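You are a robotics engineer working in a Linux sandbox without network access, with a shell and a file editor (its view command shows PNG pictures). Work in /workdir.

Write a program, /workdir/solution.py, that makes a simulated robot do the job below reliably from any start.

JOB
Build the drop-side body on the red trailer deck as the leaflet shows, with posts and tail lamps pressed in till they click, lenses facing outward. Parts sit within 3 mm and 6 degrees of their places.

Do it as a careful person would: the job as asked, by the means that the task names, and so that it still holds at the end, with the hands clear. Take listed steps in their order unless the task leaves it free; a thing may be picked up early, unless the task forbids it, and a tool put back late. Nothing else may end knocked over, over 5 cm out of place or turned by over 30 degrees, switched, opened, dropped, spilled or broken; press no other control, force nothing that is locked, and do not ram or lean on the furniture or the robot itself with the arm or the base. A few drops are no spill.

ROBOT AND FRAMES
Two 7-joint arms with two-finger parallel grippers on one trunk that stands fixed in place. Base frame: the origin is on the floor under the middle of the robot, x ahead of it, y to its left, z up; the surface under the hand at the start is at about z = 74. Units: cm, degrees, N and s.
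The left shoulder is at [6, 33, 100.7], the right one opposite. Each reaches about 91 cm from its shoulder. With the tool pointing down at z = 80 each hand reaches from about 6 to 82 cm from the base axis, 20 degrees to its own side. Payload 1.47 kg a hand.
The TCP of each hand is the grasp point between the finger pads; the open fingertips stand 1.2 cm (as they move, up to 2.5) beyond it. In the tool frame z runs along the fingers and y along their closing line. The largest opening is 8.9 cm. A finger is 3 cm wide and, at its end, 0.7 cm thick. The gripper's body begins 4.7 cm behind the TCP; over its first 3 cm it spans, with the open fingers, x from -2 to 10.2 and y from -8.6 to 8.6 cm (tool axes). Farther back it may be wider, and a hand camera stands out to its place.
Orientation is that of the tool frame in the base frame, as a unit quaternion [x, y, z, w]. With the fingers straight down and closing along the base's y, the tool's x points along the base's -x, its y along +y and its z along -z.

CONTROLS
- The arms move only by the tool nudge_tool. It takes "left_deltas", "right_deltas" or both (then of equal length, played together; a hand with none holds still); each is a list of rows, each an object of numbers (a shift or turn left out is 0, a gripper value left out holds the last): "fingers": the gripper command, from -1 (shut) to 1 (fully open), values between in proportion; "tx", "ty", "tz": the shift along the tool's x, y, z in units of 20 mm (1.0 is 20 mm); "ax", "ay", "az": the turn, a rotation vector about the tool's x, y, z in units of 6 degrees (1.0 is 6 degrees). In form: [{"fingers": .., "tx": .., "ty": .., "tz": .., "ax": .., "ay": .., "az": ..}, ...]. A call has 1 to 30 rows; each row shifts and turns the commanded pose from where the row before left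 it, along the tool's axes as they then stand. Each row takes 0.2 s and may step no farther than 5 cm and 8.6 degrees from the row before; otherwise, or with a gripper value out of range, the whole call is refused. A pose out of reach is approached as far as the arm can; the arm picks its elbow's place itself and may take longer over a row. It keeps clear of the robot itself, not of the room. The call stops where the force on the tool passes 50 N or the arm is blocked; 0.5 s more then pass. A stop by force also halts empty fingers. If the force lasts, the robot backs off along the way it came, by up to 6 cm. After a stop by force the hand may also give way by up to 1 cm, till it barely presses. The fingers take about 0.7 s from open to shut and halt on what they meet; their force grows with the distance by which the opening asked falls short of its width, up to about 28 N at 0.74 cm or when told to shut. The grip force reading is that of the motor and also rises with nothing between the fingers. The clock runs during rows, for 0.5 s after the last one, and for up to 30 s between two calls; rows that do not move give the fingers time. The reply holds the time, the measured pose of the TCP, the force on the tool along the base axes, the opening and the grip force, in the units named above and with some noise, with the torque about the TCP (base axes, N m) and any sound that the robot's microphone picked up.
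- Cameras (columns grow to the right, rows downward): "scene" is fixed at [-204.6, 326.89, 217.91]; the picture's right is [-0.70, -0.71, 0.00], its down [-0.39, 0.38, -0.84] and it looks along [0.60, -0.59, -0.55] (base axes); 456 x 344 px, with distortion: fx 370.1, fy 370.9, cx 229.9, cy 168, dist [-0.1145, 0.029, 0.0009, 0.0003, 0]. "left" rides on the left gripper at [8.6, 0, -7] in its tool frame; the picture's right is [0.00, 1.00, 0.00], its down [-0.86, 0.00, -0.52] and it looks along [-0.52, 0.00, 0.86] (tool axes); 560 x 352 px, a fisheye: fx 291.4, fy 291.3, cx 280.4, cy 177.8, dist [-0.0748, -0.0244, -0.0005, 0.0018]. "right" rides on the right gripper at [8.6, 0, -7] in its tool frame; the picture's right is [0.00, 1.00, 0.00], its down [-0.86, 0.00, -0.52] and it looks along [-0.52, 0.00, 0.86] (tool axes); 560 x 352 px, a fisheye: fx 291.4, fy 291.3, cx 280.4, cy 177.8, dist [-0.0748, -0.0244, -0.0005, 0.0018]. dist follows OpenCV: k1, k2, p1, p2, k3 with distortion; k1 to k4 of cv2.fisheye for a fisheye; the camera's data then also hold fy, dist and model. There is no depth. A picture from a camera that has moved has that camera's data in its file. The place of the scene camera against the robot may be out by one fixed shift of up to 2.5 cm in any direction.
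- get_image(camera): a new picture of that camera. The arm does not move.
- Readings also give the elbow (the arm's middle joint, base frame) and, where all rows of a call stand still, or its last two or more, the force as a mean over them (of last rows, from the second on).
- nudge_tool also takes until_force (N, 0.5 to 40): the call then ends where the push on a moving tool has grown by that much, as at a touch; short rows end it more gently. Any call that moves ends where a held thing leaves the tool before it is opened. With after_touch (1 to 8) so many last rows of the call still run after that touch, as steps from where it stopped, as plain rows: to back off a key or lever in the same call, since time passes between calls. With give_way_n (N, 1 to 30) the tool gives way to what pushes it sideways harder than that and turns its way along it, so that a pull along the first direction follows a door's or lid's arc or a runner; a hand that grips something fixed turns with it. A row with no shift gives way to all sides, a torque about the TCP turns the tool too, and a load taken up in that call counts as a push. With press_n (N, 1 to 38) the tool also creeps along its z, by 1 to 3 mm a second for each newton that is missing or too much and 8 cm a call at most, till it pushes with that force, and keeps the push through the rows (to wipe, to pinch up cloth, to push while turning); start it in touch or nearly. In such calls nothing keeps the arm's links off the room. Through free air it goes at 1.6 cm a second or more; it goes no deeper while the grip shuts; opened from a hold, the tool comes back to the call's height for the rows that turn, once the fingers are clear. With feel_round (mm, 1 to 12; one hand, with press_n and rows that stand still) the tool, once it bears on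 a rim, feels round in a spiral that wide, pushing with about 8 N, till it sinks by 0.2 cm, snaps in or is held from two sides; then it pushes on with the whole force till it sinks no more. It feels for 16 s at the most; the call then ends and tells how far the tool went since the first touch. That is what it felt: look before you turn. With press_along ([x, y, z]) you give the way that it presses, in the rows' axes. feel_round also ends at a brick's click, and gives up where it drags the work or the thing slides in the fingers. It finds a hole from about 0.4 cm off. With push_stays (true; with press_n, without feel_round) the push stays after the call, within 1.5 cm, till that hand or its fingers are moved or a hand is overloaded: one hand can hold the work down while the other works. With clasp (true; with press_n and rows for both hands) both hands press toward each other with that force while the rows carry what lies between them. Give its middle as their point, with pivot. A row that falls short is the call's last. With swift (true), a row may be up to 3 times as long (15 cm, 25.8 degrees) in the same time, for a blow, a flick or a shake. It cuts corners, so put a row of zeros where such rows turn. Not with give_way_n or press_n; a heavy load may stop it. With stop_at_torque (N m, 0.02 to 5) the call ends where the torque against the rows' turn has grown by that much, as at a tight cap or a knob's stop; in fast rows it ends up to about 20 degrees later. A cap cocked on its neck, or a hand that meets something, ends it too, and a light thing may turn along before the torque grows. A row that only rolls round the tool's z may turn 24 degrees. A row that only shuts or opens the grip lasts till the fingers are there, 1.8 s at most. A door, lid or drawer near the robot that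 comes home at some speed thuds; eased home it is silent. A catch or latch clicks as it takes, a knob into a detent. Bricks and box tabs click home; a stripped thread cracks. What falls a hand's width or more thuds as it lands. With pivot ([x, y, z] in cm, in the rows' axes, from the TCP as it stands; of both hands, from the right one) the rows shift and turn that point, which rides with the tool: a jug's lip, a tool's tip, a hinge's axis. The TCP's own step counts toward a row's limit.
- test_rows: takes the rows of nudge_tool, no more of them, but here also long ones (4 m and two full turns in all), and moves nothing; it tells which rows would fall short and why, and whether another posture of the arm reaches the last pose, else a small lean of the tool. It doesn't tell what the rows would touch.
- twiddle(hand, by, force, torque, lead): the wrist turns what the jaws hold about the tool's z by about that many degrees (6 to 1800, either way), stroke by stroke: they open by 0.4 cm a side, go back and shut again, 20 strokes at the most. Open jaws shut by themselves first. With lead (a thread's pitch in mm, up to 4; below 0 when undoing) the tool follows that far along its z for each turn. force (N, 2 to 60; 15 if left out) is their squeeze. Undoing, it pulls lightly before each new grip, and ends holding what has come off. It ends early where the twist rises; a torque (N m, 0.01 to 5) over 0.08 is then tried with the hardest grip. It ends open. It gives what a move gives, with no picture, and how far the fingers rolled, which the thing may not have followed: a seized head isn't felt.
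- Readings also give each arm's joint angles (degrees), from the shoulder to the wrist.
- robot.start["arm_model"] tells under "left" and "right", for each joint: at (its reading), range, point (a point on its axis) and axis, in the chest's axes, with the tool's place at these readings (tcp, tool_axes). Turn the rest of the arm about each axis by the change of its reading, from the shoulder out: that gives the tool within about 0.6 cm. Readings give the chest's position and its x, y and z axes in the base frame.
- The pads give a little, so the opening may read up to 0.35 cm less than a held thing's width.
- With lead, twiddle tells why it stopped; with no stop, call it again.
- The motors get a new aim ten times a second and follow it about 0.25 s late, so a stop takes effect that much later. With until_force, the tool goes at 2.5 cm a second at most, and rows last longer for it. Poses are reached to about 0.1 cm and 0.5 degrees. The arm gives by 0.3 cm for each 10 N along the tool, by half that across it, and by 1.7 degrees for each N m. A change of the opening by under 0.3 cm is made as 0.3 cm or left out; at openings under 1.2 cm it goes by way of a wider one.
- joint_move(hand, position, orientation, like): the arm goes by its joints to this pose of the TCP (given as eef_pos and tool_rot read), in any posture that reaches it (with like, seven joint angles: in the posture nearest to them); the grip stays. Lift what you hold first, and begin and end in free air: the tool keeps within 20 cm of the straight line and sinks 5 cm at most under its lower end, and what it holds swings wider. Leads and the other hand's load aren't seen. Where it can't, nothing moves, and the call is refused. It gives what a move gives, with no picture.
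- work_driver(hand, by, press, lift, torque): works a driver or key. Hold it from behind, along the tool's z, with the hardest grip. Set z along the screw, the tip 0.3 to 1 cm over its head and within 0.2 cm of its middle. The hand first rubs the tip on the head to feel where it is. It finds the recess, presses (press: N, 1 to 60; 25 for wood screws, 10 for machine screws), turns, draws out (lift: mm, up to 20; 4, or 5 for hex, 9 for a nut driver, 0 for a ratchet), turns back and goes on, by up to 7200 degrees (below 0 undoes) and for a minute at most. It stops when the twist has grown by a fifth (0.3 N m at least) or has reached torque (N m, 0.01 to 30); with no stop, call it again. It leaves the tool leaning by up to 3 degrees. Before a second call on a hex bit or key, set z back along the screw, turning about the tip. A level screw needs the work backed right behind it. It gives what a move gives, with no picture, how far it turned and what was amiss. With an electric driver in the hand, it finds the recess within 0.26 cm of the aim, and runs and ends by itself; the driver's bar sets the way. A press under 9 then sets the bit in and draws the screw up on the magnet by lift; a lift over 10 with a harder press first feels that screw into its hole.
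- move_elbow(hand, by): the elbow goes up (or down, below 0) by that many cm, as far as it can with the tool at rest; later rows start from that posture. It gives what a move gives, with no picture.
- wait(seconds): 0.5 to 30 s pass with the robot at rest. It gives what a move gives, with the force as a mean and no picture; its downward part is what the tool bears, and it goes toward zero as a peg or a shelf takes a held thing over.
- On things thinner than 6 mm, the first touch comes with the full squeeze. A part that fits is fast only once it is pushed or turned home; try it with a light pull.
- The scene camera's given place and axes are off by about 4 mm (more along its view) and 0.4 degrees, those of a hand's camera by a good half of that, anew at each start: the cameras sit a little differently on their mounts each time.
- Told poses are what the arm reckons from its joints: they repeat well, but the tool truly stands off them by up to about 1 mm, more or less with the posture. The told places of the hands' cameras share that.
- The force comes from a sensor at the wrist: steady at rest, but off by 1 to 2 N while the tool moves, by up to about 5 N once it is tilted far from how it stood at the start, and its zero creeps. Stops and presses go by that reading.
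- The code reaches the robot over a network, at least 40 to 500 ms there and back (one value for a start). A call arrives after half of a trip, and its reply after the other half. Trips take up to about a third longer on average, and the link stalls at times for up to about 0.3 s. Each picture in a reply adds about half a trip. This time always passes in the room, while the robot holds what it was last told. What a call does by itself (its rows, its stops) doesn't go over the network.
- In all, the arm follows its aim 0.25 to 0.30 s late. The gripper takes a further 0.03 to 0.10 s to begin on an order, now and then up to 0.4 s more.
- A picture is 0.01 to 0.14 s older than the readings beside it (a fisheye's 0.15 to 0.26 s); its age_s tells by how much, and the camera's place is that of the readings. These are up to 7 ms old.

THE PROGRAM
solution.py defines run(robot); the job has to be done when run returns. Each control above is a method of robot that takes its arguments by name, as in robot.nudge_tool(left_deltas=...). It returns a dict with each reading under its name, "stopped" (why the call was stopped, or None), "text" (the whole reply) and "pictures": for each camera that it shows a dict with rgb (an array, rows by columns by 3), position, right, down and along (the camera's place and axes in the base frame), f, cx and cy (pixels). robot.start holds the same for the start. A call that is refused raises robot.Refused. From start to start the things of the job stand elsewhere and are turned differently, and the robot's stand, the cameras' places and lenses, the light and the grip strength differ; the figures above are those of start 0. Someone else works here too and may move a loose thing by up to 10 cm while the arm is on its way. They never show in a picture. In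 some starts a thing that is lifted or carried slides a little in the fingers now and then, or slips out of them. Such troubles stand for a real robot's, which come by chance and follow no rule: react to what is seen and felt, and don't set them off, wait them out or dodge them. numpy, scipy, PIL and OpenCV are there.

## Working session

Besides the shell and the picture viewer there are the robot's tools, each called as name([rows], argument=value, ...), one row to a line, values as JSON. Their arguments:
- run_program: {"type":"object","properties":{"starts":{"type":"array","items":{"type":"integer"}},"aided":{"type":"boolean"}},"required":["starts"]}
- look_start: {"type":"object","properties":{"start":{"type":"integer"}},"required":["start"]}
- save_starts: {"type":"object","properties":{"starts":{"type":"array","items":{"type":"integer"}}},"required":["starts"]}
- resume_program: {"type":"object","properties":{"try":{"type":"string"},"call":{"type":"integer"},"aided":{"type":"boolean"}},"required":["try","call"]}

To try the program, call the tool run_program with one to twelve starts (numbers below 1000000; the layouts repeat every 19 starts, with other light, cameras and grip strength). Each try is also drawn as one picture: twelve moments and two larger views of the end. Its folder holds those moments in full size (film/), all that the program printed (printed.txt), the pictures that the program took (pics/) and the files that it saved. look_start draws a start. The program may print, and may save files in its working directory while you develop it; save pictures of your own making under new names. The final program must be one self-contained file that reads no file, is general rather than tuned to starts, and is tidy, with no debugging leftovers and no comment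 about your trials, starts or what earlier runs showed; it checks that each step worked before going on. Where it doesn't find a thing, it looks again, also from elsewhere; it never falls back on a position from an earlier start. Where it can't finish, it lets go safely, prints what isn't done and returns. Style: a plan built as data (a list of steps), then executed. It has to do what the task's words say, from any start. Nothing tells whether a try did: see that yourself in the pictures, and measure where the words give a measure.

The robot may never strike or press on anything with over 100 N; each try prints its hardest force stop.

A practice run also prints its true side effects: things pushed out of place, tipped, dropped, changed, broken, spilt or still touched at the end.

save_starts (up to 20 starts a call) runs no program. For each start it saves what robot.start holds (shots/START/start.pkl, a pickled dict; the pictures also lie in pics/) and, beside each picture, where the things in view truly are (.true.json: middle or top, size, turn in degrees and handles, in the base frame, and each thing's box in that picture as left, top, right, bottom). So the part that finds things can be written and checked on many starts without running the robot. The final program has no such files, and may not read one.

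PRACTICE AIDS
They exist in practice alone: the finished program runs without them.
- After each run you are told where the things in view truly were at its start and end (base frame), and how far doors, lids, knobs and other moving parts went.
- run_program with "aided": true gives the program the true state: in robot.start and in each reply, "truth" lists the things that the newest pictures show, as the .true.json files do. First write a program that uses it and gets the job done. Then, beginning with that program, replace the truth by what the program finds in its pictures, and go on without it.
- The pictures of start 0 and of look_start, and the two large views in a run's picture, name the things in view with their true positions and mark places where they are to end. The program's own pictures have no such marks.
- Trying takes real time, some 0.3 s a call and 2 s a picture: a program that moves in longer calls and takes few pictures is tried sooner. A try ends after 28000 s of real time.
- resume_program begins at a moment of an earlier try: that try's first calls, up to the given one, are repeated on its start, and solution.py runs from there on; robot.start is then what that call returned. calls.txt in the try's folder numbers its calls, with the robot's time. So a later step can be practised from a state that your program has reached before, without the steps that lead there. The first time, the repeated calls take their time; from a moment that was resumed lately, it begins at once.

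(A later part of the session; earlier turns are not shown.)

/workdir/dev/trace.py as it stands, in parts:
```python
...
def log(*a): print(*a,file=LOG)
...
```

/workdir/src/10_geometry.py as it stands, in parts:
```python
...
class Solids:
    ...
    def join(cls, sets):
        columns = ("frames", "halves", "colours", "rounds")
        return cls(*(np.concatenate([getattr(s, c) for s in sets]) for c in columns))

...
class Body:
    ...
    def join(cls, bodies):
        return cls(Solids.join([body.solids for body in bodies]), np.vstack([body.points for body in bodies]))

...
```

```bash
cd /workdir && cat > dev/y60.py <<'EOF'
import re,glob,collections,numpy as np
S=collections.defaultdict(list)
for f in sorted(glob.glob('/workdir/runs/0[23][0-9]_*/log.txt')):
    run=f.split('/')[-2]
    if int(run[:3])<24: continue
    cur=None
    for l in open(f):
        m=re.match(r'(SEAT|TAKE|OFFER|REST|DRAG|SWEEP) (.*) (left|right) lean (\d+) at \[(.*)\]',l)
        if m:
            cur=dict(run=run,kind=m[2],hand=m[3],lean=int(m[4]),at=m[5],feel=[],ins=[],lines=[]) if m[1]=='SEAT' else None
            if cur: S[m[2]].append(cur)
        elif cur:
            cur['lines'].append(l)
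            if ' p8 ' in l: cur['feel'].append(l.strip())
            if 'inserted' in l: cur['ins'].append(l.strip())
for k,v in S.items():
    print(k,len(v),'feel',sum(bool(c['feel']) for c in v),'fail',sum(any('False' in i for i in c['ins']) for c in v))
for k in S:
  for c in S[k]:
    if c['feel'] and (k=='post' or any('False' in i for i in c['ins'])):
        print(c['run'],k,c['hand'],c['lean'],c['at'],'|',' ; '.join(i[9:] for i in c['ins']),'|',' ; '.join(re.sub(r'.* e (\[.*?\]) (\S+) F.*w\S+ ?(stopped in row \d \(\w+\): )?(.{0,25}).*',r'\1 \2 \4',x) for x in c['feel']))
EOF
python dev/y60.py | cut -c1-240
```

```text
headboard 41 feel 13 fail 0
tail lamp 84 feel 75 fail 1
fire extinguisher 43 feel 5 fail 0
toolbox 40 feel 15 fail 0
post 242 feel 172 fail 2
side panel 174 feel 25 fail 2
tailgate 45 feel 17 fail 8
roof bow 117 feel 7 fail 1
ridge pole 51 feel 0 fail 0
028_start51 tail lamp right 0 55.57 -22.10 78.59 | False [-0.27 -0.09 1.00] ; True [-0.19 0.05 0.32] | [-0.27 -0.09 -0.10] 1.6 sides; cp is now the meas ; [-0.19 0.05 -0.72] 0.5 sides; cp is now the meas
026_start20 post right 0 51.03 -11.64 78.54 | True [-0.15 0.04 0.17] | [-0.15 0.04 -1.02] 0.4 sides; cp is now the meas
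026_start20 post right 0 51.01 -27.62 78.63 | True [-0.29 0.02 0.12] | [-0.29 0.02 -0.99] 1.8 sides; cp is now the meas
026_start20 post right 0 67.12 -27.82 78.59 | True [-0.17 0.09 0.19] | [-0.17 0.09 -0.95] 1.9 sides; cp is now the meas
026_start32 post right 0 46.04 12.55 78.53 | True [-0.01 -0.10 0.11] | [-0.01 -0.10 -1.08] 0.4 sides; cp is now the meas
026_start32 post right 0 49.10 -2.94 78.58 | True [-0.07 -0.10 0.12] | [-0.07 -0.10 -1.05] 0.8 sides; cp is now the meas
026_start32 post right 0 67.97 -15.59 78.61 | True [-0.14 -0.10 0.18] | [-0.14 -0.10 -0.92] 2.1 sides; cp is now the meas
026_start32 post right 15 61.63 15.78 78.65 | True [-0.03 -0.10 0.17] | [-0.03 -0.10 -0.97] 0.8 sides; cp is now the meas
026_start33 post right 0 53.90 0.31 78.52 | True [0.12 -0.09 0.09] | [0.12 -0.09 -1.05] 0.7 
026_start33 post right 0 69.67 -15.90 78.58 | True [0.05 -0.04 0.23] | [0.05 -0.04 -0.98] 0.4 sides; cp is now the meas
026_start33 post right 15 54.03 16.28 78.49 | True [-0.06 0.05 0.17] | [-0.06 0.05 -1.02] 0.3 sides; cp is now the meas
026_start34 post right 0 37.95 -16.63 78.52 | True [-0.02 -0.10 0.14] | [-0.02 -0.10 -1.04] 0.3 sides; cp is now the meas
026_start34 post right 0 31.14 -1.98 78.58 | True [-0.12 -0.24 0.11] | [-0.12 -0.24 -1.03] 1.1 sides; cp is now the meas
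026_start34 post right 0 52.47 -9.34 78.64 | True [-0.03 -0.12 0.18] | [-0.03 -0.12 -0.96] 0.1 sides; cp is now the meas
026_start34 post right 15 45.53 5.07 78.60 | True [-0.10 0.12 0.12] | [-0.10 0.12 -1.02] 0.6 sides; cp is now the meas
026_start34 post right 15 66.91 -2.41 78.68 | True [-0.02 -0.11 0.11] | [-0.02 -0.11 -0.97] 1.0 sides; cp is now the meas
026_start34 post right 15 59.92 11.98 78.66 | True [-0.09 -0.12 0.09] | [-0.09 -0.12 -1.04] 0.3 sides; cp is now the meas
026_start35 post right 0 53.41 -12.49 78.52 | True [0.05 -0.19 0.18] | [0.05 -0.19 -0.96] 1.0 sides; cp is now the meas
026_start35 post right 0 65.22 -1.69 78.60 | True [-0.05 -0.03 0.17] | [-0.05 -0.03 -0.95] 0.7 sides; cp is now the meas
026_start35 post right 0 54.41 10.14 78.58 | True [-0.04 -0.06 0.19] | [-0.04 -0.06 -0.98] 0.7 sides; cp is now the meas
026_start35 post right 0 30.82 -11.49 78.63 | True [0.09 -0.11 0.16] | [0.09 -0.11 -0.97] 0.5 sides; cp is now the meas
026_start36 post right 15 45.36 -15.67 78.53 | True [0.09 -0.01 0.19] | [0.09 -0.01 -0.97] 0.4 sides; cp is now the meas
026_start36 post right 15 44.49 -31.58 78.54 | True [0.10 -0.01 0.25] | [0.10 -0.01 -1.01] 0.4 sides; cp is now the meas
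026_start36 post right 15 29.41 -14.66 78.54 | True [-0.01 -0.11 -0.17] | [-0.01 -0.11 -1.20] 0.8 sides; cp is now the meas
026_start36 post right 15 28.52 -30.68 78.52 | True [0.36 -0.07 0.22] | [0.36 -0.07 -1.19] 0.3 sides; cp is now the meas
026_start37 post right 0 41.08 -2.97 78.53 | True [-0.04 -0.06 0.21] | [-0.04 -0.06 -1.02] 0.9 sides; cp is now the meas
026_start37 post right 0 52.34 -22.33 78.56 | True [-0.04 -0.05 0.06] | [-0.04 -0.05 -1.10] 0.4 sides; cp is now the meas
026_start37 post right 0 56.43 -6.83 78.55 | True [-0.05 -0.06 0.14] | [-0.05 -0.06 -1.02] 0.5 sides; cp is now the meas
026_start37 post right 15 36.88 -18.37 78.47 | True [-0.14 -0.16 0.13] | [-0.14 -0.16 -1.12] 1.9 sides; cp is now the meas
026_start45 post right 0 45.87 -13.85 78.53 | True [0.03 0.25 0.15] | [0.03 0.25 -1.01] 0.4 
026_start45 post right 15 29.92 -14.78 78.52 | True [0.09 0.01 0.30] | [0.09 0.01 -1.02] 0.3 sides; cp is now the meas
027_start38 post right 0 54.45 10.32 78.51 | True [-0.19 -0.02 0.15] | [-0.19 -0.02 -1.08] 0.9 sides; cp is now the meas
027_start38 post right 0 54.51 -5.82 78.60 | True [-0.15 -0.05 0.07] | [-0.15 -0.05 -1.10] 0.5 sides; cp is now the meas
027_start38 post right 0 54.29 -21.80 78.65 | True [-0.11 -0.01 0.06] | [-0.11 -0.01 -1.07] 0.4 sides; cp is now the meas
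027_start38 post right 0 70.34 -22.11 78.74 | True [-0.25 -0.01 0.05] | [-0.25 -0.01 -0.98] 1.7 sides; cp is now the meas
027_start38 post right 15 70.50 -6.07 78.74 | True [-0.15 0.04 0.08] | [-0.15 0.04 -1.03] 0.7 sides; cp is now the meas
027_start38 post right 30 70.67 10.02 78.73 | True [-0.01 -0.09 0.12] | [-0.01 -0.09 -0.95] 1.0 sides; cp is now the meas
027_start40 post right 0 65.83 -1.96 78.57 | True [-0.12 -0.14 0.13] | [-0.12 -0.14 -1.00] 1.1 sides; cp is now the meas
027_start40 post right 0 58.58 -16.21 78.60 | True [-0.11 0.01 0.14] | [-0.11 0.01 -1.03] 0.6 sides; cp is now the meas
027_start40 post right 0 51.64 5.44 78.61 | True [-0.04 -0.02 0.15] | [-0.04 -0.02 -0.95] 0.1 sides; cp is now the meas
027_start40 post right 0 44.30 -8.78 78.61 | True [-0.03 -0.03 0.21] | [-0.03 -0.03 -0.95] 0.4 sides; cp is now the meas
027_start40 post right 15 37.46 12.77 78.57 | True [0.16 -0.22 0.27] | [0.16 -0.22 -1.05] 1.2 sides; cp is now the meas
027_start40 post right 15 30.11 -1.43 78.55 | True [-0.00 -0.20 0.23] | [-0.00 -0.20 -1.09] 0.7 sides; cp is now the meas
027_start43 post right 0 45.35 -14.15 78.57 | True [-0.15 -0.09 0.18] | [-0.15 -0.09 -1.03] 1.3 sides; cp is now the meas
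027_start43 post right 0 60.93 -30.57 78.57 | True [-0.06 -0.14 0.17] | [-0.06 -0.14 -0.98] 0.4 sides; cp is now the meas
027_start43 post right 0 61.35 -14.57 78.57 | True [-0.12 -0.09 0.19] | [-0.12 -0.09 -1.01] 0.6 sides; cp is now the meas
027_start43 post right 15 29.42 -13.68 78.62 | True [-0.07 -0.06 0.18] | [-0.07 -0.06 -1.02] 0.6 sides; cp is now the meas
027_start43 post right 15 28.91 -29.73 78.61 | True [0.10 -0.03 0.19] | [0.10 -0.03 -1.00] 0.4 sides; cp is now the meas
027_start44 post right 0 54.90 -16.75 78.57 | True [0.06 -0.05 0.10] | [0.06 -0.05 -1.06] 0.4 
027_start46 post right 0 30.45 -1.62 78.56 | True [-0.01 -0.06 0.15] | [-0.01 -0.06 -1.05] 0.6 sides; cp is now the meas
027_start46 post right 0 48.42 -15.47 78.58 | True [-0.12 -0.19 0.18] | [-0.12 -0.19 -1.01] 0.4 sides; cp is now the meas
027_start46 post right 0 46.44 0.40 78.53 | True [0.01 -0.21 0.19] | [0.01 -0.21 -0.99] 0.9 sides; cp is now the meas
027_start46 post right 0 64.32 -13.70 78.57 | True [-0.11 -0.12 0.15] | [-0.11 -0.12 -1.11] 0.4 sides; cp is now the meas
027_start46 post right 0 62.48 2.16 78.61 | True [-0.14 -0.12 0.17] | [-0.14 -0.12 -0.99] 0.5 sides; cp is now the meas
027_start46 post right 15 32.64 -17.51 78.62 | True [-0.05 -0.13 0.11] | [-0.05 -0.13 -0.97] 0.3 sides; cp is now the meas
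027_start47 post right 0 46.74 1.03 78.61 | True [0.27 -0.12 0.08] | [0.27 -0.12 -1.07] 0.7 
027_start47 post right 0 58.50 -9.70 78.59 | True [0.21 -0.18 0.30] | [0.21 -0.18 -1.07] 0.4 
027_start47 post right 15 35.93 -11.00 78.55 | True [-0.06 0.09 0.13] | [-0.06 0.09 -1.06] 0.1 sides; cp is now the meas
027_start47 post right 0 48.03 -21.66 78.56 | True [0.23 0.06 0.07] | [0.23 0.06 -0.84] 1.0 
027_start47 post right 15 25.37 -22.97 78.55 | True [-0.08 0.08 0.20] | [-0.08 0.08 -1.07] 0.2 sides; cp is now the meas
027_start48 post right 0 51.27 0.38 78.60 | True [0.13 -0.04 0.20] | [0.13 -0.04 -1.02] 0.4 sides; cp is now the meas
027_start48 post right 15 67.26 0.87 78.56 | True [-0.07 0.10 0.24] | [-0.07 0.10 -0.99] 0.4 sides; cp is now the meas
027_start48 post right 15 68.36 -31.11 78.58 | True [-0.09 0.12 0.19] | [-0.09 0.12 -1.01] 0.6 sides; cp is now the meas
027_start50 post right 0 49.36 -13.99 78.50 | True [-0.03 -0.08 0.21] | [-0.03 -0.08 -0.98] 0.4 sides; cp is now the meas
027_start50 post right 0 40.94 -0.24 78.47 | True [-0.03 -0.11 0.24] | [-0.03 -0.11 -1.02] 0.6 sides; cp is now the meas
027_start50 post right 0 54.59 8.13 78.48 | True [-0.03 -0.16 0.30] | [-0.03 -0.16 -1.02] 0.5 sides; cp is now the meas
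027_start50 post right 15 35.65 -22.29 78.53 | True [-0.15 -0.01 0.24] | [-0.15 -0.01 -0.98] 0.8 sides; cp is now the meas
027_start55 post right 15 45.36 -15.73 78.57 | True [0.07 -0.09 0.19] | [0.07 -0.09 -1.00] 0.4 sides; cp is now the meas
027_start55 post right 15 44.49 -31.57 78.52 | True [-0.07 -0.28 0.22] | [-0.07 -0.28 -1.04] 1.9 sides; cp is now the meas
027_start55 post right 15 28.51 -30.68 78.52 | True [0.36 -0.08 0.28] | [0.36 -0.08 -1.18] 0.6 sides; cp is now the meas
028_start42 post right 0 54.74 -0.52 78.51 | True [-0.06 -0.05 0.20] | [-0.06 -0.05 -0.99] 0.2 sides; cp is now the meas
028_start42 post right 0 54.62 -16.40 78.52 | True [-0.06 -0.17 0.19] | [-0.06 -0.17 -1.00] 0.8 sides; cp is now the meas
028_start42 post right 0 70.59 -16.62 78.52 | True [-0.26 -0.12 0.24] | [-0.26 -0.12 -0.92] 2.0 sides; cp is now the meas
028_start42 post right 15 55.04 15.57 78.52 | True [-0.03 -0.40 0.08] | [-0.03 -0.40 -1.05] 1.7 
028_start42 post right 45 70.63 15.19 78.60 | True [0.02 -0.03 -0.05] | [0.02 -0.03 -0.99] 0.3 sides; cp is now the meas
028_start49 post right 0 48.14 13.02 78.57 | True [-0.01 -0.02 0.15] | [-0.01 -0.02 -1.00] 0.4 sides; cp is now the meas
028_start49 post right 0 50.94 -2.72 78.57 | True [0.05 0.11 0.17] | [0.05 0.11 -0.99] 0.4 sides; cp is now the meas
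028_start49 post right 0 53.68 -18.49 78.58 | True [-0.20 0.01 -0.01] | [-0.20 0.01 -1.05] 2.6 sides; cp is now the meas
028_start49 post right 30 63.80 15.64 78.55 | True [0.21 0.08 0.19] | [0.21 0.08 -0.97] 0.8 sides; cp is now the meas
028_start51 post right 0 45.96 12.68 78.61 | True [-0.30 0.05 0.03] | [-0.30 0.05 -1.22] 0.7 sides; cp is now the meas
028_start51 post right 0 49.47 -3.09 78.63 | True [-0.13 -0.16 0.23] | [-0.13 -0.16 -1.07] 0.7 sides; cp is now the meas
028_start51 post right 0 65.04 -0.04 78.57 | True [-0.29 -0.23 0.21] | [-0.29 -0.23 -0.94] 2.1 sides; cp is now the meas
028_start51 post right 0 52.48 -18.87 78.56 | True [-0.25 0.17 0.13] | [-0.25 0.17 -1.11] 0.8 sides; cp is now the meas
028_start51 post right 0 68.17 -15.71 78.61 | True [-0.08 0.01 0.21] | [-0.08 0.01 -0.97] 0.5 sides; cp is now the meas
028_start51 post right 15 61.73 15.64 78.51 | True [-0.16 -0.04 0.16] | [-0.16 -0.04 -1.02] 0.4 
028_start52 post right 0 54.09 0.30 78.53 | True [-0.16 0.14 0.16] | [-0.16 0.14 -1.06] 0.9 sides; cp is now the meas
028_start52 post right 0 53.95 -15.84 78.56 | True [-0.16 0.16 0.18] | [-0.16 0.16 -1.02] 0.8 sides; cp is now the meas
028_start52 post right 0 54.01 16.08 78.61 | True [-0.01 0.09 0.15] | [-0.01 0.09 -0.99] 0.3 sides; cp is now the meas
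028_start52 post right 15 70.04 0.11 78.59 | True [0.19 -0.09 0.01] | [0.19 -0.09 -1.08] 1.2 
028_start60 post right 0 52.21 -20.66 78.54 | True [-0.34 0.02 0.19] | [-0.34 0.02 -1.02] 1.9 sides; cp is now the meas
028_start60 post right 0 52.86 -4.66 78.50 | True [-0.14 -0.08 0.20] | [-0.14 -0.08 -1.07] 0.1 sides; cp is now the meas
028_start60 post right 15 37.53 11.88 78.54 | True [-0.12 -0.06 0.13] | [-0.12 -0.06 -1.04] 0.2 sides; cp is now the meas
028_start60 post right 0 36.93 -4.05 78.52 | True [-0.09 0.16 -0.06] | [-0.09 0.16 -0.77] 1.1 sides; cp is now the meas
028_start60 post right 15 53.52 11.23 78.48 | True [-0.01 -0.09 0.35] | [-0.01 -0.09 -0.96] 1.0 sides; cp is now the meas
028_start60 post right 15 36.26 -20.04 78.47 | True [-0.16 -0.12 0.28] | [-0.16 -0.12 -1.09] 0.5 sides; cp is now the meas
028_start61 post right 0 54.72 -0.29 78.43 | True [-0.28 -0.27 0.51] | [-0.28 -0.27 -0.93] 1.2 sides; cp is now the meas
028_start61 post right 0 54.79 -16.56 78.53 | True [-0.23 -0.05 0.28] | [-0.23 -0.05 -1.07] 1.5 sides; cp is now the meas
028_start61 post right 0 70.72 -16.75 78.54 | True [0.00 -0.02 0.24] | [0.00 -0.02 -1.00] 0.4 sides; cp is now the meas
028_start61 post right 15 54.95 15.46 78.48 | True [-0.20 -0.13 0.37] | [-0.20 -0.13 -1.09] 1.0 sides; cp is now the meas
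028_start61 post right 15 70.76 -0.76 78.56 | False [-0.01 -0.18 1.31] ; False [0.09 -0.14 1.29] ; True [-0.33 0.18 -0.29] | [-0.01 -0.18 -0.23] 1.5  ; [0.09 -0.14 -0.19] 1.4  ; [-0.33 0.18 -1.24] 0.9 sides; cp is now the meas
028_start61 post right 45 70.95 15.22 78.60 | True [-0.08 -0.14 0.19] | [-0.08 -0.14 -1.01] 1.0 sides; cp is now the meas
028_start68 post right 0 48.10 12.86 78.52 | True [0.13 -0.20 0.16] | [0.13 -0.20 -1.16] 0.5 sides; cp is now the meas
028_start68 post right 0 50.88 -2.76 78.55 | True [-0.19 -0.04 0.15] | [-0.19 -0.04 -1.00] 0.9 sides; cp is now the meas
028_start68 post right 0 53.75 -18.49 78.56 | True [-0.08 -0.00 -0.01] | [-0.08 -0.00 -1.14] 1.5 sides; cp is now the meas
028_start68 post right 0 69.35 -15.93 78.65 | True [-0.11 -0.09 0.20] | [-0.11 -0.09 -0.93] 1.3 sides; cp is now the meas
028_start68 post right 15 66.64 -0.09 78.59 | True [-0.05 -0.16 0.21] | [-0.05 -0.16 -1.00] 0.6 sides; cp is now the meas
028_start68 post right 30 63.90 15.72 78.54 | True [0.03 -0.19 -0.26] | [0.03 -0.19 -1.07] 0.6 sides; cp is now the meas
032_start53 post right 15 45.53 4.88 78.53 | True [-0.01 -0.07 0.18] | [-0.01 -0.07 -1.04] 0.2 sides; cp is now the meas
032_start53 post right 15 59.93 11.77 78.54 | True [-0.02 -0.21 -0.04] | [-0.02 -0.21 -1.03] 0.6 sides; cp is now the meas
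032_start54 post right 0 53.52 -12.54 78.55 | True [-0.12 -0.11 0.16] | [-0.12 -0.11 -1.01] 0.9 sides; cp is now the meas
032_start54 post right 0 42.75 -0.76 78.58 | True [0.05 -0.19 0.22] | [0.05 -0.19 -1.07] 0.6 sides; cp is now the meas
032_start54 post right 0 65.35 -1.74 78.58 | True [-0.11 -0.00 0.25] | [-0.11 -0.00 -1.00] 1.2 sides; cp is now the meas
032_start54 post right 0 54.57 10.05 78.59 | True [-0.05 -0.12 0.20] | [-0.05 -0.12 -1.09] 0.1 sides; cp is now the meas
032_start54 post right 0 31.04 -11.58 78.61 | True [-0.13 0.04 0.14] | [-0.13 0.04 -0.99] 0.8 sides; cp is now the meas
032_start56 post right 0 52.42 -22.56 78.50 | True [-0.25 0.18 -0.04] | [-0.25 0.18 -1.21] 0.3 sides; cp is now the meas
032_start56 post right 0 56.53 -7.05 78.50 | True [-0.08 0.13 0.22] | [-0.08 0.13 -1.00] 0.6 sides; cp is now the meas
032_start56 post right 15 71.86 -11.11 78.48 | True [-0.09 0.04 0.32] | [-0.09 0.04 -0.90] 0.1 sides; cp is now the meas
032_start57 post right 0 54.25 10.23 78.49 | True [0.02 -0.13 0.19] | [0.02 -0.13 -1.01] 0.4 sides; cp is now the meas
032_start57 post right 0 54.26 -5.66 78.53 | True [-0.02 -0.07 0.17] | [-0.02 -0.07 -0.96] 0.5 sides; cp is now the meas
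032_start57 post right 0 54.03 -21.62 78.56 | True [-0.00 0.02 0.14] | [-0.00 0.02 -0.96] 0.6 sides; cp is now the meas
032_start57 post right 30 70.52 10.09 78.66 | True [-0.09 -0.11 0.09] | [-0.09 -0.11 -1.00] 0.0 sides; cp is now the meas
032_start58 post right 0 51.16 -11.50 78.55 | True [0.01 -0.07 0.18] | [0.01 -0.07 -0.95] 0.5 sides; cp is now the meas
032_start58 post right 15 67.12 4.56 78.56 | True [0.17 -0.07 0.16] | [0.17 -0.07 -1.00] 1.1 sides; cp is now the meas
032_start59 post right 0 65.91 -1.96 78.47 | True [-0.15 -0.18 0.16] | [-0.15 -0.18 -1.10] 0.8 sides; cp is now the meas
032_start59 post right 0 58.61 -16.05 78.50 | True [-0.09 -0.10 0.27] | [-0.09 -0.10 -1.08] 0.5 sides; cp is now the meas
032_start59 post right 0 51.81 5.54 78.49 | True [-0.09 -0.02 0.29] | [-0.09 -0.02 -1.05] 1.1 sides; cp is now the meas
032_start59 post right 0 44.38 -8.68 78.52 | True [-0.21 -0.12 0.14] | [-0.21 -0.12 -1.07] 0.6 sides; cp is now the meas
032_start59 post right 15 37.56 12.86 78.47 | True [-0.19 -0.13 0.31] | [-0.19 -0.13 -1.09] 1.1 sides; cp is now the meas
032_start59 post right 15 30.06 -1.34 78.46 | True [-0.14 -0.08 0.38] | [-0.14 -0.08 -1.01] 0.3 sides; cp is now the meas
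032_start60 post right 0 52.17 -20.60 78.48 | True [-0.00 0.01 0.23] | [-0.00 0.01 -1.00] 0.3 sides; cp is now the meas
032_start60 post right 15 36.34 -20.13 78.51 | True [-0.21 -0.07 0.28] | [-0.21 -0.07 -1.02] 0.8 sides; cp is now the meas
032_start60 post right 0 36.89 -4.14 78.49 | True [-0.13 0.14 0.22] | [-0.13 0.14 -1.07] 0.6 sides; cp is now the meas
032_start60 post right 15 37.47 11.97 78.57 | True [-0.01 0.03 0.24] | [-0.01 0.03 -1.04] 1.2 sides; cp is now the meas
032_start60 post right 15 53.48 11.31 78.56 | True [-0.54 -0.01 -0.63] | [-0.54 -0.01 -1.19] 0.4 sides; cp is now the meas
032_start61 post right 0 54.76 -0.32 78.49 | True [-0.13 0.04 0.31] | [-0.13 0.04 -1.04] 0.5 sides; cp is now the meas
032_start61 post right 0 54.74 -16.55 78.53 | True [-0.15 -0.25 0.05] | [-0.15 -0.25 -1.08] 1.2 
032_start61 post right 0 70.64 -16.73 78.58 | True [-0.16 -0.14 0.26] | [-0.16 -0.14 -0.97] 0.9 sides; cp is now the meas
032_start61 post right 0 54.95 15.37 78.49 | True [-0.15 -0.16 0.13] | [-0.15 -0.16 -1.02] 0.6 sides; cp is now the meas
032_start61 post right 15 70.84 -0.64 78.64 | True [-0.49 0.11 -0.24] | [-0.49 0.11 -1.32] 0.5 sides; cp is now the meas
033_start62 post right 0 44.99 -30.21 78.46 | True [-0.11 -0.01 0.13] | [-0.11 -0.01 -1.06] 0.2 sides; cp is now the meas
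033_start62 post right 0 45.50 -14.17 78.57 | True [-0.05 -0.06 0.28] | [-0.05 -0.06 -0.97] 0.3 sides; cp is now the meas
033_start62 post right 0 61.43 -14.53 78.59 | True [-0.08 -0.19 0.24] | [-0.08 -0.19 -1.00] 0.7 sides; cp is now the meas
033_start62 post right 15 29.55 -13.54 78.57 | True [-0.10 -0.04 0.20] | [-0.10 -0.04 -0.98] 0.4 sides; cp is now the meas
033_start62 post right 15 28.94 -29.73 78.54 | True [-0.02 -0.01 0.28] | [-0.02 -0.01 -1.03] 0.7 sides; cp is now the meas
033_start63 post right 0 56.78 -0.62 78.49 | True [-0.08 0.13 0.21] | [-0.08 0.13 -1.03] 0.2 sides; cp is now the meas
033_start63 post right 0 55.18 -16.78 78.50 | True [-0.11 0.10 0.23] | [-0.11 0.10 -1.02] 0.7 sides; cp is now the meas
033_start64 post right 0 61.15 3.24 78.60 | True [-0.16 0.09 0.14] | [-0.16 0.09 -1.01] 0.7 sides; cp is now the meas
033_start64 post right 0 45.06 2.06 78.55 | True [0.23 -0.03 0.20] | [0.23 -0.03 -0.99] 1.3 
033_start64 post right 15 29.07 1.05 78.46 | True [-0.03 0.04 0.30] | [-0.03 0.04 -1.05] 0.4 sides; cp is now the meas
033_start64 post right 15 30.08 -14.85 78.46 | True [0.05 0.04 0.26] | [0.05 0.04 -1.02] 0.7 sides; cp is now the meas
033_start65 post right 0 30.55 -1.56 78.52 | True [-0.10 0.05 0.20] | [-0.10 0.05 -0.99] 0.7 sides; cp is now the meas
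033_start65 post right 0 48.33 -15.75 78.53 | True [-0.02 0.17 0.23] | [-0.02 0.17 -0.97] 0.8 sides; cp is now the meas
033_start65 post right 0 46.50 0.21 78.55 | True [0.09 -0.14 0.06] | [0.09 -0.14 -1.09] 0.4 
033_start65 post right 0 64.26 -13.82 78.55 | True [-0.08 0.03 0.24] | [-0.08 0.03 -0.98] 0.4 sides; cp is now the meas
033_start65 post right 0 62.45 2.07 78.56 | True [-0.08 0.07 0.24] | [-0.08 0.07 -1.00] 0.5 sides; cp is now the meas
033_start65 post right 15 32.47 -17.54 78.64 | True [-0.08 -0.15 0.19] | [-0.08 -0.15 -0.98] 0.7 sides; cp is now the meas
033_start66 post right 0 46.76 0.96 78.57 | True [-0.08 -0.06 0.18] | [-0.08 -0.06 -0.99] 0.8 sides; cp is now the meas
033_start66 post right 0 58.76 -9.68 78.55 | True [-0.23 -0.19 0.26] | [-0.23 -0.19 -0.90] 2.0 sides; cp is now the meas
033_start66 post right 15 36.20 -11.02 78.57 | False [-0.44 0.42 0.37] | [-0.44 0.42 -0.89] 0.3 sides; cp is now the meas
033_start66 post left 0 40.23 -23.14 78.60 | True [-0.01 0.05 0.08] | [-0.01 0.05 -0.93] 0.4 sides; cp is now the meas
033_start66 post right 0 55.05 -17.31 78.60 | True [-0.12 -0.02 0.21] | [-0.12 -0.02 -1.02] 0.8 sides; cp is now the meas
033_start66 post right 15 49.36 -2.46 78.56 | True [-0.21 0.05 0.27] | [-0.21 0.05 -1.01] 0.7 sides; cp is now the meas
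033_start66 post right 15 34.41 -8.21 78.55 | True [-0.05 -0.02 0.09] | [-0.05 -0.02 -0.97] 0.2 sides; cp is now the meas
033_start67 post right 0 51.40 0.32 78.52 | True [0.13 -0.04 0.16] | [0.13 -0.04 -0.99] 0.3 sides; cp is now the meas
033_start67 post right 0 52.18 -31.59 78.57 | True [0.06 0.06 0.16] | [0.06 0.06 -1.01] 0.2 sides; cp is now the meas
033_start67 post right 15 67.48 0.75 78.57 | True [-0.06 0.09 0.16] | [-0.06 0.09 -1.03] 0.7 sides; cp is now the meas
033_start67 post right 15 68.33 -31.22 78.62 | True [-0.08 0.01 -0.08] | [-0.08 0.01 -0.98] 0.8 sides; cp is now the meas
033_start69 post right 0 49.44 -13.83 78.52 | True [0.26 -0.04 0.06] | [0.26 -0.04 -1.07] 0.8 
033_start69 post right 15 27.21 -8.64 78.55 | True [0.19 0.06 0.23] | [0.19 0.06 -0.99] 0.4 sides; cp is now the meas
033_start69 post right 15 35.57 -22.29 78.57 | True [0.11 -0.04 0.22] | [0.11 -0.04 -1.00] 0.2 sides; cp is now the meas
033_start70 post right 0 48.99 -3.14 78.61 | True [0.14 0.13 0.18] | [0.14 0.13 -0.99] 0.5 sides; cp is now the meas
033_start70 post right 0 64.56 0.02 78.55 | True [0.10 0.02 0.21] | [0.10 0.02 -1.02] 0.5 sides; cp is now the meas
033_start70 post right 0 52.11 -18.85 78.58 | True [0.13 -0.02 0.28] | [0.13 -0.02 -1.00] 0.4 sides; cp is now the meas
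028_start60 side panel left 0 52.61 -12.69 78.50 | False [0.01 0.12 1.23] ; True [0.05 0.07 0.08] | [0.01 0.12 -0.02] 0.5 sides; cp is now the meas
032_start54 side panel left 0 48.45 4.69 78.52 | False [-0.13 -0.07 1.39] ; False [-0.20 0.02 1.31] ; True [0.11 -0.03 0.07] | [-0.13 -0.07 -0.06] 1.5  ; [-0.20 0.02 -0.05] 2.4 
026_start37 tailgate right 15 70.01 -18.90 78.51 | False [0.69 -1.17 3.48] ; False [0.09 0.20 3.84] ; False [0.71 -0.53 3.70] | [0.31 -0.43 -1.19] 3.5 sides; cp is now the meas ; [0.38 -0.74 -0.54] 2.8 sides; cp is now the meas ; [-0.43 -0.
026_start37 tailgate right 15 69.82 -18.74 78.58 | False [-0.54 -0.27 3.82] ; False [0.12 0.35 3.34] ; False [-0.78 -0.33 2.89] | [-0.54 -0.27 -0.83] 1.5 sides; cp is now the meas ; [-0.29 -0.01 -0.65] 1.5  ; [0.41 0.36 -0.22] 2.6  ; [-0.36
026_start37 tailgate right 15 69.91 -18.72 78.57 | False [-0.74 -0.45 3.51] ; False [0.42 -0.65 3.01] ; False [0.59 0.34 2.27] | [-0.74 -0.45 -0.46] 2.4  ; [0.42 -0.65 -0.77] 5.3  ; [0.13 0.30 -0.72] 4.3 sides; cp is now the meas ; [0.46 0.
026_start37 tailgate right 15 69.81 -18.73 78.54 | False [0.00 0.68 3.10] ; False [-0.76 0.50 2.52] ; False [-0.27 0.30 3.04] | [0.00 0.68 -0.57] 3.0 sides; cp is now the meas ; [0.15 0.41 -0.64] 3.1 sides; cp is now the meas ; [-0.24 -0.07
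026_start37 tailgate right 15 69.95 -18.94 78.54 | False [-0.98 -0.49 2.60] ; False [-1.26 -0.05 2.62] ; False [0.54 -0.40 0.00] | [-0.18 -0.15 -0.83] 4.0  ; [-0.80 -0.34 -0.44] 4.1  ; [-0.37 0.29 -0.87] 1.7 sides; cp is now the meas ; [-0.
028_start42 tailgate left 30 62.12 -16.77 78.52 | False [-0.74 0.10 2.31] ; False [-0.41 0.23 2.00] ; True [-0.03 0.03 0.09] | [-0.50 0.10 -1.59] 3.3 sides; cp is now the meas ; [-0.24 0.00 -0.64] 1.4  ; [-0.38 0.05 -1.41] 2.8 sides; cp is 
033_start70 tailgate left 15 60.23 -17.14 78.61 | False [0.07 -0.05 6.16] | [-0.17 -0.07 -0.60] 0.2 sides; cp is now the meas ; [0.00 0.00 -0.23] 0.9 
033_start70 tailgate left 15 60.17 -17.10 78.55 | False [0.07 0.06 1.10] ; True [0.11 -0.02 0.14] | [-0.11 -0.10 -5.61] 2.5 sides; cp is now the meas ; [-0.04 0.07 -0.11] 1.6 
033_start70 roof bow right 0 53.61 13.93 83.71 | False [-0.67 0.06 0.73] ; True [0.01 0.08 0.03] | [-0.67 0.06 -0.89] 3.0 sides; cp is now the meas
```

```bash
cd /workdir && n=$(grep -n "TAKE tailgate" runs/033_start70/log.txt | head -1 | cut -d: -f1); sed -n "$n,$((n+75))p" runs/033_start70/log.txt | cut -c1-230
```

```text
TAKE tailgate left lean 15 at [74.42 32.85 74.74] real 898
   #312 t742 l swing [72.39 38.60 90.75] e [-0.01 0.03 -0.01] 0.2 F [ 0.  0. -0.] w2.21  
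   #313 t744 l slide u7 [72.42 38.58 88.06] e [0.02 0.01 -0.01] 0.1 F [-0.  0. -1.] w2.21  
   #314 look l 058
  fit panel comb [0.09 0.02 -0.01 -0.00 0.01 -0.13] 0.74 342
  fit tailgate [-0.02 0.03 -0.00 0.34 0.00 0.01] 0.86 77
   #315 t749 l slide u7 [74.53 37.31 80.21] e [0.01 -0.01 -0.02] 0.2 F [-0. -0. -1.] w2.21  
   #316 t750 l fing0.0 [74.52 37.32 80.20] e [0.00 -0.00 -0.03] 0.2 F [ 0.  0. -1.] w0.61  
   #317 t751 l slide [74.57 37.31 83.24] e [0.05 -0.01 0.01] 0.4 F [ 0.  0. -1.] w0.61  
SEAT tailgate left lean 15 at [60.23 -17.14 78.61] real 911
   #318 t753 l slide [74.50 37.34 93.30] e [-0.02 0.02 -0.02] 0.3 F [-0.  0. -1.] w0.61  
   #319 t758 l swing [55.93 -18.03 93.41] e [0.02 0.00 0.07] 0.1 F [ 0. -0. -1.] w0.61  
   #320 t759 l slide u7 [56.04 -18.00 91.23] e [0.13 0.03 0.13] 0.3 F [ 2. -0.  2.] w0.61  
   #321 look l 059
  fit deck [-0.06 0.04 -0.06 -0.04 -0.01 -0.00] 0.82 783
  fit load [-0.01 0.00 0.05 -0.01 0.12 0.03] 0.00 0
   #322 t761 l slide [56.09 -17.97 91.07] e [0.24 0.02 0.49] 0.7 F [2. 0. 5.] w0.61  
   #323 t763 l slide u5 [56.10 -17.97 91.08] e [0.01 0.00 7.60] 0.2 F [2. 0. 1.] w0.61 stopped in row 3 (left): UF 
   #324 t767 l slide p8 [55.92 -18.04 90.47] e [-0.17 -0.07 -0.60] 0.2 F [ 1. -0.  0.] w0.61 stopped in row 4 (left): it sank and bears again, or is held from two sides; cp is now the measured one 
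   #325 t768 l slide u5 [55.96 -18.09 90.50] e [0.04 -0.05 7.02] 0.2 F [ 0. -0. -0.] w0.61 stopped in row 3 (left): UF 
   #326 t786 l slide p8 [55.92 -18.04 90.24] e [0.00 0.00 -0.23] 0.9 F [4. 2. 8.] w0.61  
  inserted False [0.07 -0.05 6.16]
   #327 t787 l slide [55.92 -17.95 90.27] e [0.00 0.09 -0.81] 0.4 F [ 7. -0. -2.] w0.61  
   #328 t788 l slide u7 [55.67 -17.99 90.33] e [-0.18 -0.00 -0.75] 0.4 F [-1. -0. -0.] w0.61 stopped in row 1 (left): UF 
   #329 t790 l slide [55.65 -17.94 90.32] e [-0.27 0.01 0.05] 0.7 F [-1. -1.  0.] w0.61  
  TROUBLE the left hand met something on its way
== resume at 329
SEAT tailgate left lean 15 at [60.17 -17.10 78.55] real 982
   #330 t791 l slide u7 [55.70 -17.97 90.40] e [-0.15 0.02 -0.68] 0.4 F [-3. -1. -6.] w0.61  
   #331 t792 l slide u7 [56.09 -18.01 91.70] e [0.24 -0.02 0.62] 0.4 F [-0.  0. -1.] w0.61  
   #332 look l 060
  fit deck [-0.32 -0.10 0.01 -0.00 0.01 -0.63] 0.82 786
  fit load [0.00 0.00 -0.00 -0.01 0.09 0.04] 0.00 0
   #333 t794 l slide [55.74 -17.95 90.94] e [0.22 0.09 0.35] 0.7 F [3. 0. 1.] w0.61  
   #334 t796 l slide u5 [55.76 -17.96 90.91] e [0.02 -0.01 7.42] 0.4 F [2. 1. 0.] w0.61 stopped in row 3 (left): UF 
   #335 t804 l slide p8 [55.63 -18.05 85.30] e [-0.11 -0.10 -5.61] 2.5 F [-1.  0.  0.] w0.61 stopped in row 4 (left): it sank and bears again, or is held from two sides; cp is now the measured one 
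   #336 t806 l slide u5 [55.62 -18.08 85.30] e [-0.01 -0.03 1.81] 0.2 F [-0.  0.  0.] w0.61 stopped in row 3 (left): UF 
   #337 t823 l slide p8 [55.59 -17.98 85.19] e [-0.04 0.07 -0.11] 1.6 F [-3. -1.  8.] w0.61  
  inserted False [0.07 0.06 1.10]
   #338 t825 l slide [55.68 -17.73 90.29] e [0.09 0.25 -0.80] 0.8 F [-1. -1. -0.] w0.61  
   #339 t826 l slide u7 [55.62 -18.01 91.13] e [0.10 0.03 0.04] 0.2 F [-0.  1. -1.] w0.61  
   #340 look l 061
  fit deck [-0.04 0.02 -0.02 -0.01 0.00 -0.07] 0.81 775
  fit load [-0.12 -0.01 0.71 0.02 -0.83 -0.03] 0.00 0
   #341 t831 r swing [62.37 -29.03 96.56] e [-0.04 -0.05 -0.01] 0.2 F [-0. -0.  0.] w8.87  
   #342 look r 062
  fit deck [-0.14 -0.13 -0.04 -0.00 -0.09 -0.18] 0.71 435
  fit tailgate [-0.21 -0.01 0.26 0.13 -2.76 -0.12] 0.76 77
   #343 t834 r swing [26.91 -40.03 108.02] e [-0.09 -0.03 0.02] 0.1 F [ 1. -0.  0.] w8.87  
  SIDE [-0.37 -0.07 -0.50] 2.5 
   #344 t836 l slide [55.57 -18.01 91.54] e [0.08 0.02 -0.06] 0.2 F [-0.  0. -0.] w0.61  
   #345 t842 l slide u5 [55.60 -18.05 85.24] e [0.11 -0.02 0.74] 0.2 F [-1.  1.  0.] w0.61 stopped in row 24 (left): UF 
  inserted True [0.11 -0.02 0.14]
   #346 t844 l fing2.2 [55.49 -18.05 85.22] e [-0.00 -0.02 -0.02] 0.1 F [-0.  0. -1.] w2.21  
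   #347 t846 l slide [51.98 -18.27 92.96] e [0.03 0.04 -0.02] 0.1 F [ 0.  0. -0.] w2.21  
   #348 look l 063
  fit deck [0.04 0.01 0.00 0.00 0.00 0.04] 0.82 938
  fit tailgate [0.01 0.00 0.06 -0.04 0.01 -0.01] 0.92 85
  misfit 0.06 0.0
== resume at 348
DRAG panel comb left lean 0 at [67.56 32.88 73.93] real 1085
   #349 t849 l swing [59.25 38.63 90.40] e [-0.06 -0.05 0.03] 0.5 F [-0.  1. -0.] w2.21  
   #350 t852 l slide u7 [59.34 38.67 85.82] e [0.03 -0.01 -0.01] 0.3 F [ 0.  0. -0.] w2.21  
   #351 look l 064
  fit panel comb [-0.02 -0.07 0.02 0.00 -0.01 0.19] 0.80 317
   #352 t857 l slide u7 [61.32 38.57 77.80] e [0.05 -0.02 -0.05] 0.3 F [-0.  0. -1.] w2.21  
   #353 t858 l fing0.0 [61.30 38.57 77.84] e [0.03 -0.02 -0.01] 0.3 F [-1.  0.  0.] w1.53  
   #354 t860 l slide u12 [59.31 38.55 77.84] e [0.04 -0.04 -0.01] 0.4 F [ 0. -0. -0.] w1.53  
   #355 t861 l fing2.4 [59.29 38.54 77.83] e [0.02 -0.05 -0.02] 0.4 F [-1. -0. -1.] w2.35  
   #356 t864 l slide [57.33 38.57 85.84] e [0.06 -0.02 -0.01] 0.3 F [-0.  0. -0.] w2.35  
== resume at 356
TAKE headboard left lean 0 at [75.83 32.80 74.75] real 1105
   #357 t865 l fing2.1 [57.30 38.57 85.82] e [0.03 -0.02 -0.03] 0.3 F [-0.  0. -1.] w2.07  
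   #358 t866 l slide [57.30 38.55 90.35] e [0.03 -0.04 -0.02] 0.3 F [-0.  0. -1.] w2.07  
   #359 t868 l swing [73.85 32.81 90.34] e [0.03 0.01 -0.03] 0.4 F [-0. -0. -1.] w2.07  
   #360 t870 l slide u7 [73.85 32.81 90.16] e [0.03 0.01 0.01] 0.4 F [-0.  0. -0.] w2.07  
```

```bash
cd /workdir && n=$(grep -n "TAKE ridge pole" runs/033_start65/log.txt | head -1 | cut -d: -f1); sed -n "$n,\$p" runs/033_start65/log.txt | cut -c1-200
```

```text
TAKE ridge pole right lean 0 at [73.52 -9.23 77.40] real 1169
   #406 t964 r fing8.9 [61.51 -5.94 100.14] e [0.04 -0.00 -0.00] 0.2 F [ 0. -0. -1.] w8.89  
   #407 t967 r swing [70.04 -9.02 97.53] e [0.05 0.02 0.05] 0.4 F [-0. -0.  0.] w8.89  
   #408 look r 077
  fit pole rest [0.25 -0.05 -0.00 -0.00 0.00 -0.18] 0.68 221
  fit ridge pole [0.10 0.09 -0.01 -0.00 -0.08 -0.69] 0.50 123
  misfit 0.10 0.7
   #409 t969 r fing2.4 [70.04 -9.07 97.51] e [0.05 -0.03 0.03] 0.2 F [ 0. -0. -0.] w2.36  
   #410 t972 r swing [71.21 -15.16 97.36] e [-0.02 0.01 -0.03] 0.2 F [ 0. -0. -1.] w2.36  
   #411 t977 r slide u7 [71.22 -15.24 87.08] e [-0.01 -0.07 0.10] 0.1 F [-0. -0. -0.] w2.36  
   #412 look r 078
  fit pole rest [0.04 -0.07 -0.00 -0.00 0.00 0.35] 0.61 264
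  fit ridge pole [-0.00 -0.01 -0.00 -0.00 -0.00 -0.00] 0.86 116
   #413 t982 r slide u7 [73.37 -15.29 79.03] e [0.05 -0.05 0.05] 0.2 F [ 0. -0. -0.] w2.36  
   #414 t983 r fing0.0 [73.35 -15.28 79.04] e [0.03 -0.04 0.06] 0.2 F [ 0. -0. -0.] w0.76  
   #415 t985 r slide [73.30 -15.33 81.96] e [-0.02 -0.09 -0.02] 0.2 F [ 0. -0. -1.] w0.76  
SEAT ridge pole right lean 0 at [47.50 -7.76 91.09] real 1185
   #416 t987 r slide [71.36 -15.72 97.46] e [-0.01 -0.03 0.07] 0.2 F [ 0. -0. -1.] w0.76  
   #417 t990 r swing [53.49 -7.03 97.45] e [-0.01 0.04 0.05] 0.3 F [ 0. -0. -1.] w0.76  
   #418 t992 r slide u7 [53.50 -7.06 95.64] e [-0.00 0.01 0.01] 0.2 F [ 0. -0. -1.] w0.76  
   #419 look r 079
  fit deck [0.03 0.04 0.02 0.01 0.02 -0.04] 0.80 748
  fit load [0.00 0.01 0.36 -0.01 -0.74 -0.00] 0.00 0
   #420 t994 l fing8.9 [26.97 40.04 108.03] e [-0.03 0.04 0.03] 0.2 F [ 0.  1. -0.] w8.89  
   #421 t998 l swing [46.39 3.60 103.18] e [0.03 -0.05 0.02] 0.2 F [0. 1. 0.] w8.89  
   #422 look l 080
  fit deck [-0.19 0.11 0.02 -0.11 -0.05 0.11] 0.79 639
  fit ridge pole [-0.06 0.01 -0.29 -0.01 0.75 -0.03] 0.74 133
   #423 t1002 l swing [26.99 39.97 108.03] e [-0.01 -0.03 0.03] 0.3 F [0. 1. 0.] w8.89  
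  SIDE [-0.15 0.04 0.16] 0.9 
   #424 t1004 r slide [53.63 -7.00 95.27] e [0.04 0.01 0.04] 0.3 F [ 0. -0. -1.] w0.76  
   #425 t1006 r slide u5 [53.70 -7.00 92.83] e [0.11 0.01 0.60] 0.3 F [ 0. -0.  0.] w0.76 stopped in row 10 (right): UF 
  inserted True [0.11 0.01 0.00]
   #426 t1008 r fing2.4 [53.61 -7.03 92.85] e [0.02 -0.02 0.02] 0.3 F [ 0. -0. -1.] w2.36  
   #427 t1010 r slide [51.57 -7.00 100.88] e [-0.04 0.01 0.05] 0.3 F [ 0. -0. -0.] w2.36  
   #428 t1012 r fing8.9 [51.61 -7.02 100.88] e [-0.00 -0.01 0.05] 0.3 F [ 0. -0. -0.] w8.85  
   #429 t1015 r swing [47.97 -11.28 106.26] e [0.00 -0.03 0.06] 0.2 F [ 0. -0. -0.] w8.85  
   #430 look r 081
  fit deck [-0.03 -0.01 -0.02 0.01 0.02 0.03] 0.76 914
  fit ridge pole [0.21 -0.14 -0.01 0.00 -0.03 0.45] 0.88 131
  misfit 0.21 0.5
  TROUBLE the ridge pole does not sit right
== resume at 430
TAKE ridge pole left lean 0 at [47.72 -7.85 91.08] real 1219
   #431 t1020 r swing [26.93 -39.99 107.97] e [-0.07 0.01 -0.03] 0.3 F [ 0. -0. -0.] w8.85  
   #432 t1021 l fing2.4 [26.99 39.97 108.02] e [-0.01 -0.03 0.02] 0.3 F [0. 1. 0.] w2.36  
   #433 t1024 l swing [48.89 -7.47 100.66] e [-0.03 -0.01 -0.01] 0.3 F [ 0.  1. -0.] w2.36  
   #434 look l 082
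  fit deck [-0.08 0.05 -0.02 -0.05 -0.01 0.02] 0.81 686
  fit ridge pole [-0.00 0.03 -0.00 0.00 0.03 -0.11] 1.09 109
   #435 t1030 l slide u7 [50.82 -7.37 92.62] e [0.00 0.01 -0.03] 0.4 F [0. 1. 0.] w2.36  
   #436 t1031 l fing0.0 [50.82 -7.35 92.61] e [0.00 0.03 -0.04] 0.2 F [0. 1. 0.] w0.76  
   #437 t1033 l slide [50.82 -7.35 95.53] e [0.00 0.03 -0.02] 0.3 F [ 0.  1. -0.] w0.76  
SEAT ridge pole left lean 0 at [47.50 -7.74 91.10] real 1232
   #438 t1034 l slide u7 [50.57 -7.34 95.53] e [-0.04 -0.03 0.00] 0.1 F [ 0.  1. -0.] w0.76  
   #439 look l 083
  fit deck [0.06 0.02 0.00 -0.00 -0.01 -0.00] 0.79 674
  fit load [-0.00 0.00 0.03 -0.00 -0.11 -0.01] 0.00 0
   #440 t1038 r swing [48.87 -19.86 103.31] e [0.04 0.06 0.01] 0.3 F [ 0. -0. -0.] w8.85  
   #441 look r 084
  fit deck [0.05 -0.11 -0.00 0.07 -0.15 0.04] 0.77 668
  fit ridge pole [-0.00 0.00 -0.12 -0.01 -0.01 0.01] 1.08 133
   #442 t1042 r swing [26.99 -40.00 108.02] e [-0.01 0.00 0.02] 0.3 F [ 0. -0. -0.] w8.85  
  SIDE [-0.02 -0.01 0.13] 0.1 
   #443 t1043 l slide [50.67 -7.27 94.99] e [0.00 0.02 0.06] 0.1 F [ 0.  1. -0.] w0.76  
   #444 t1046 l slide u5 [50.75 -7.31 92.61] e [0.08 -0.02 0.68] 0.1 F [0. 0. 1.] w0.76 stopped in row 10 (left): UF 
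  inserted True [0.08 -0.02 0.08]
   #445 t1047 l fing2.4 [50.73 -7.30 92.60] e [0.06 -0.01 -0.01] 0.1 F [ 0.  1. -0.] w2.36  
   #446 t1049 l slide [48.63 -7.26 100.64] e [-0.08 0.02 0.03] 0.1 F [ 0.  1. -0.] w2.36  
   #447 t1051 l fing8.9 [48.68 -7.24 100.66] e [-0.03 0.04 0.05] 0.1 F [ 0.  1. -0.] w8.85  
   #448 t1053 l swing [46.91 -3.80 105.45] e [-0.01 0.03 0.01] 0.2 F [ 0.  1. -0.] w8.85  
   #449 look l 085
  fit deck [-0.03 0.06 -0.03 -0.01 -0.01 0.02] 0.79 924
  fit ridge pole [0.03 -0.04 -0.01 0.00 0.03 0.25] 0.87 133
  misfit 0.03 0.3
   #450 t1056 l swing [26.98 40.00 107.98] e [-0.02 0.00 -0.02] 0.3 F [-0.  1. -0.] w8.85  
END real 1263 cpu 60 mem 356
```

```bash
cd /workdir/dev && cat y18.py; python y18.py 033_start70 1.6 2 059:tailgate 060:tailgate 061:tailgate 062:tailgate
```

```text
from lib2 import *
KINDS={k.name:k for k in (DECK,COMB,POST_BLOCK,BOW_RACK,POLE_REST,LEAFLET,TOOLBOX,LAMP,EXTINGUISHER,LAMP_BLOCK,POST,BOW,POLE,SIDE_PANEL,TAILGATE,HEADBOARD)}
# y18.py run zoom cols id:kind ...
run=glob.glob('/workdir/runs/'+sys.argv[1]+'*')[0]; ims=[]
for a in sys.argv[4:]:
    i,*ks=a.split(':'); v=ldv(f'{run}/v_{int(i):03d}.pkl'); marks=[]
    for k in ks:
        T=min([(T,n) for n,T,p in v.things if k in n],key=lambda e:np.linalg.norm(carry(e[0],KINDS[e[1]].shape.centre)-v.tool[:3,3])+(50 if e[1]!=k and any(n==k for n,_,_ in v.things) else 0))
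        o=Solids.join([TABLE,v.fingers]+[KINDS[n].shape.solids.at(t) for n,t,p in v.things if t is not T[0]]); marks+=edge_marks(v,KINDS[T[1]].shape,T[0],o)
    ims.append(show(v,(40,0,520,352),float(sys.argv[2]),marks=marks))
tile(ims,int(sys.argv[3]))
```

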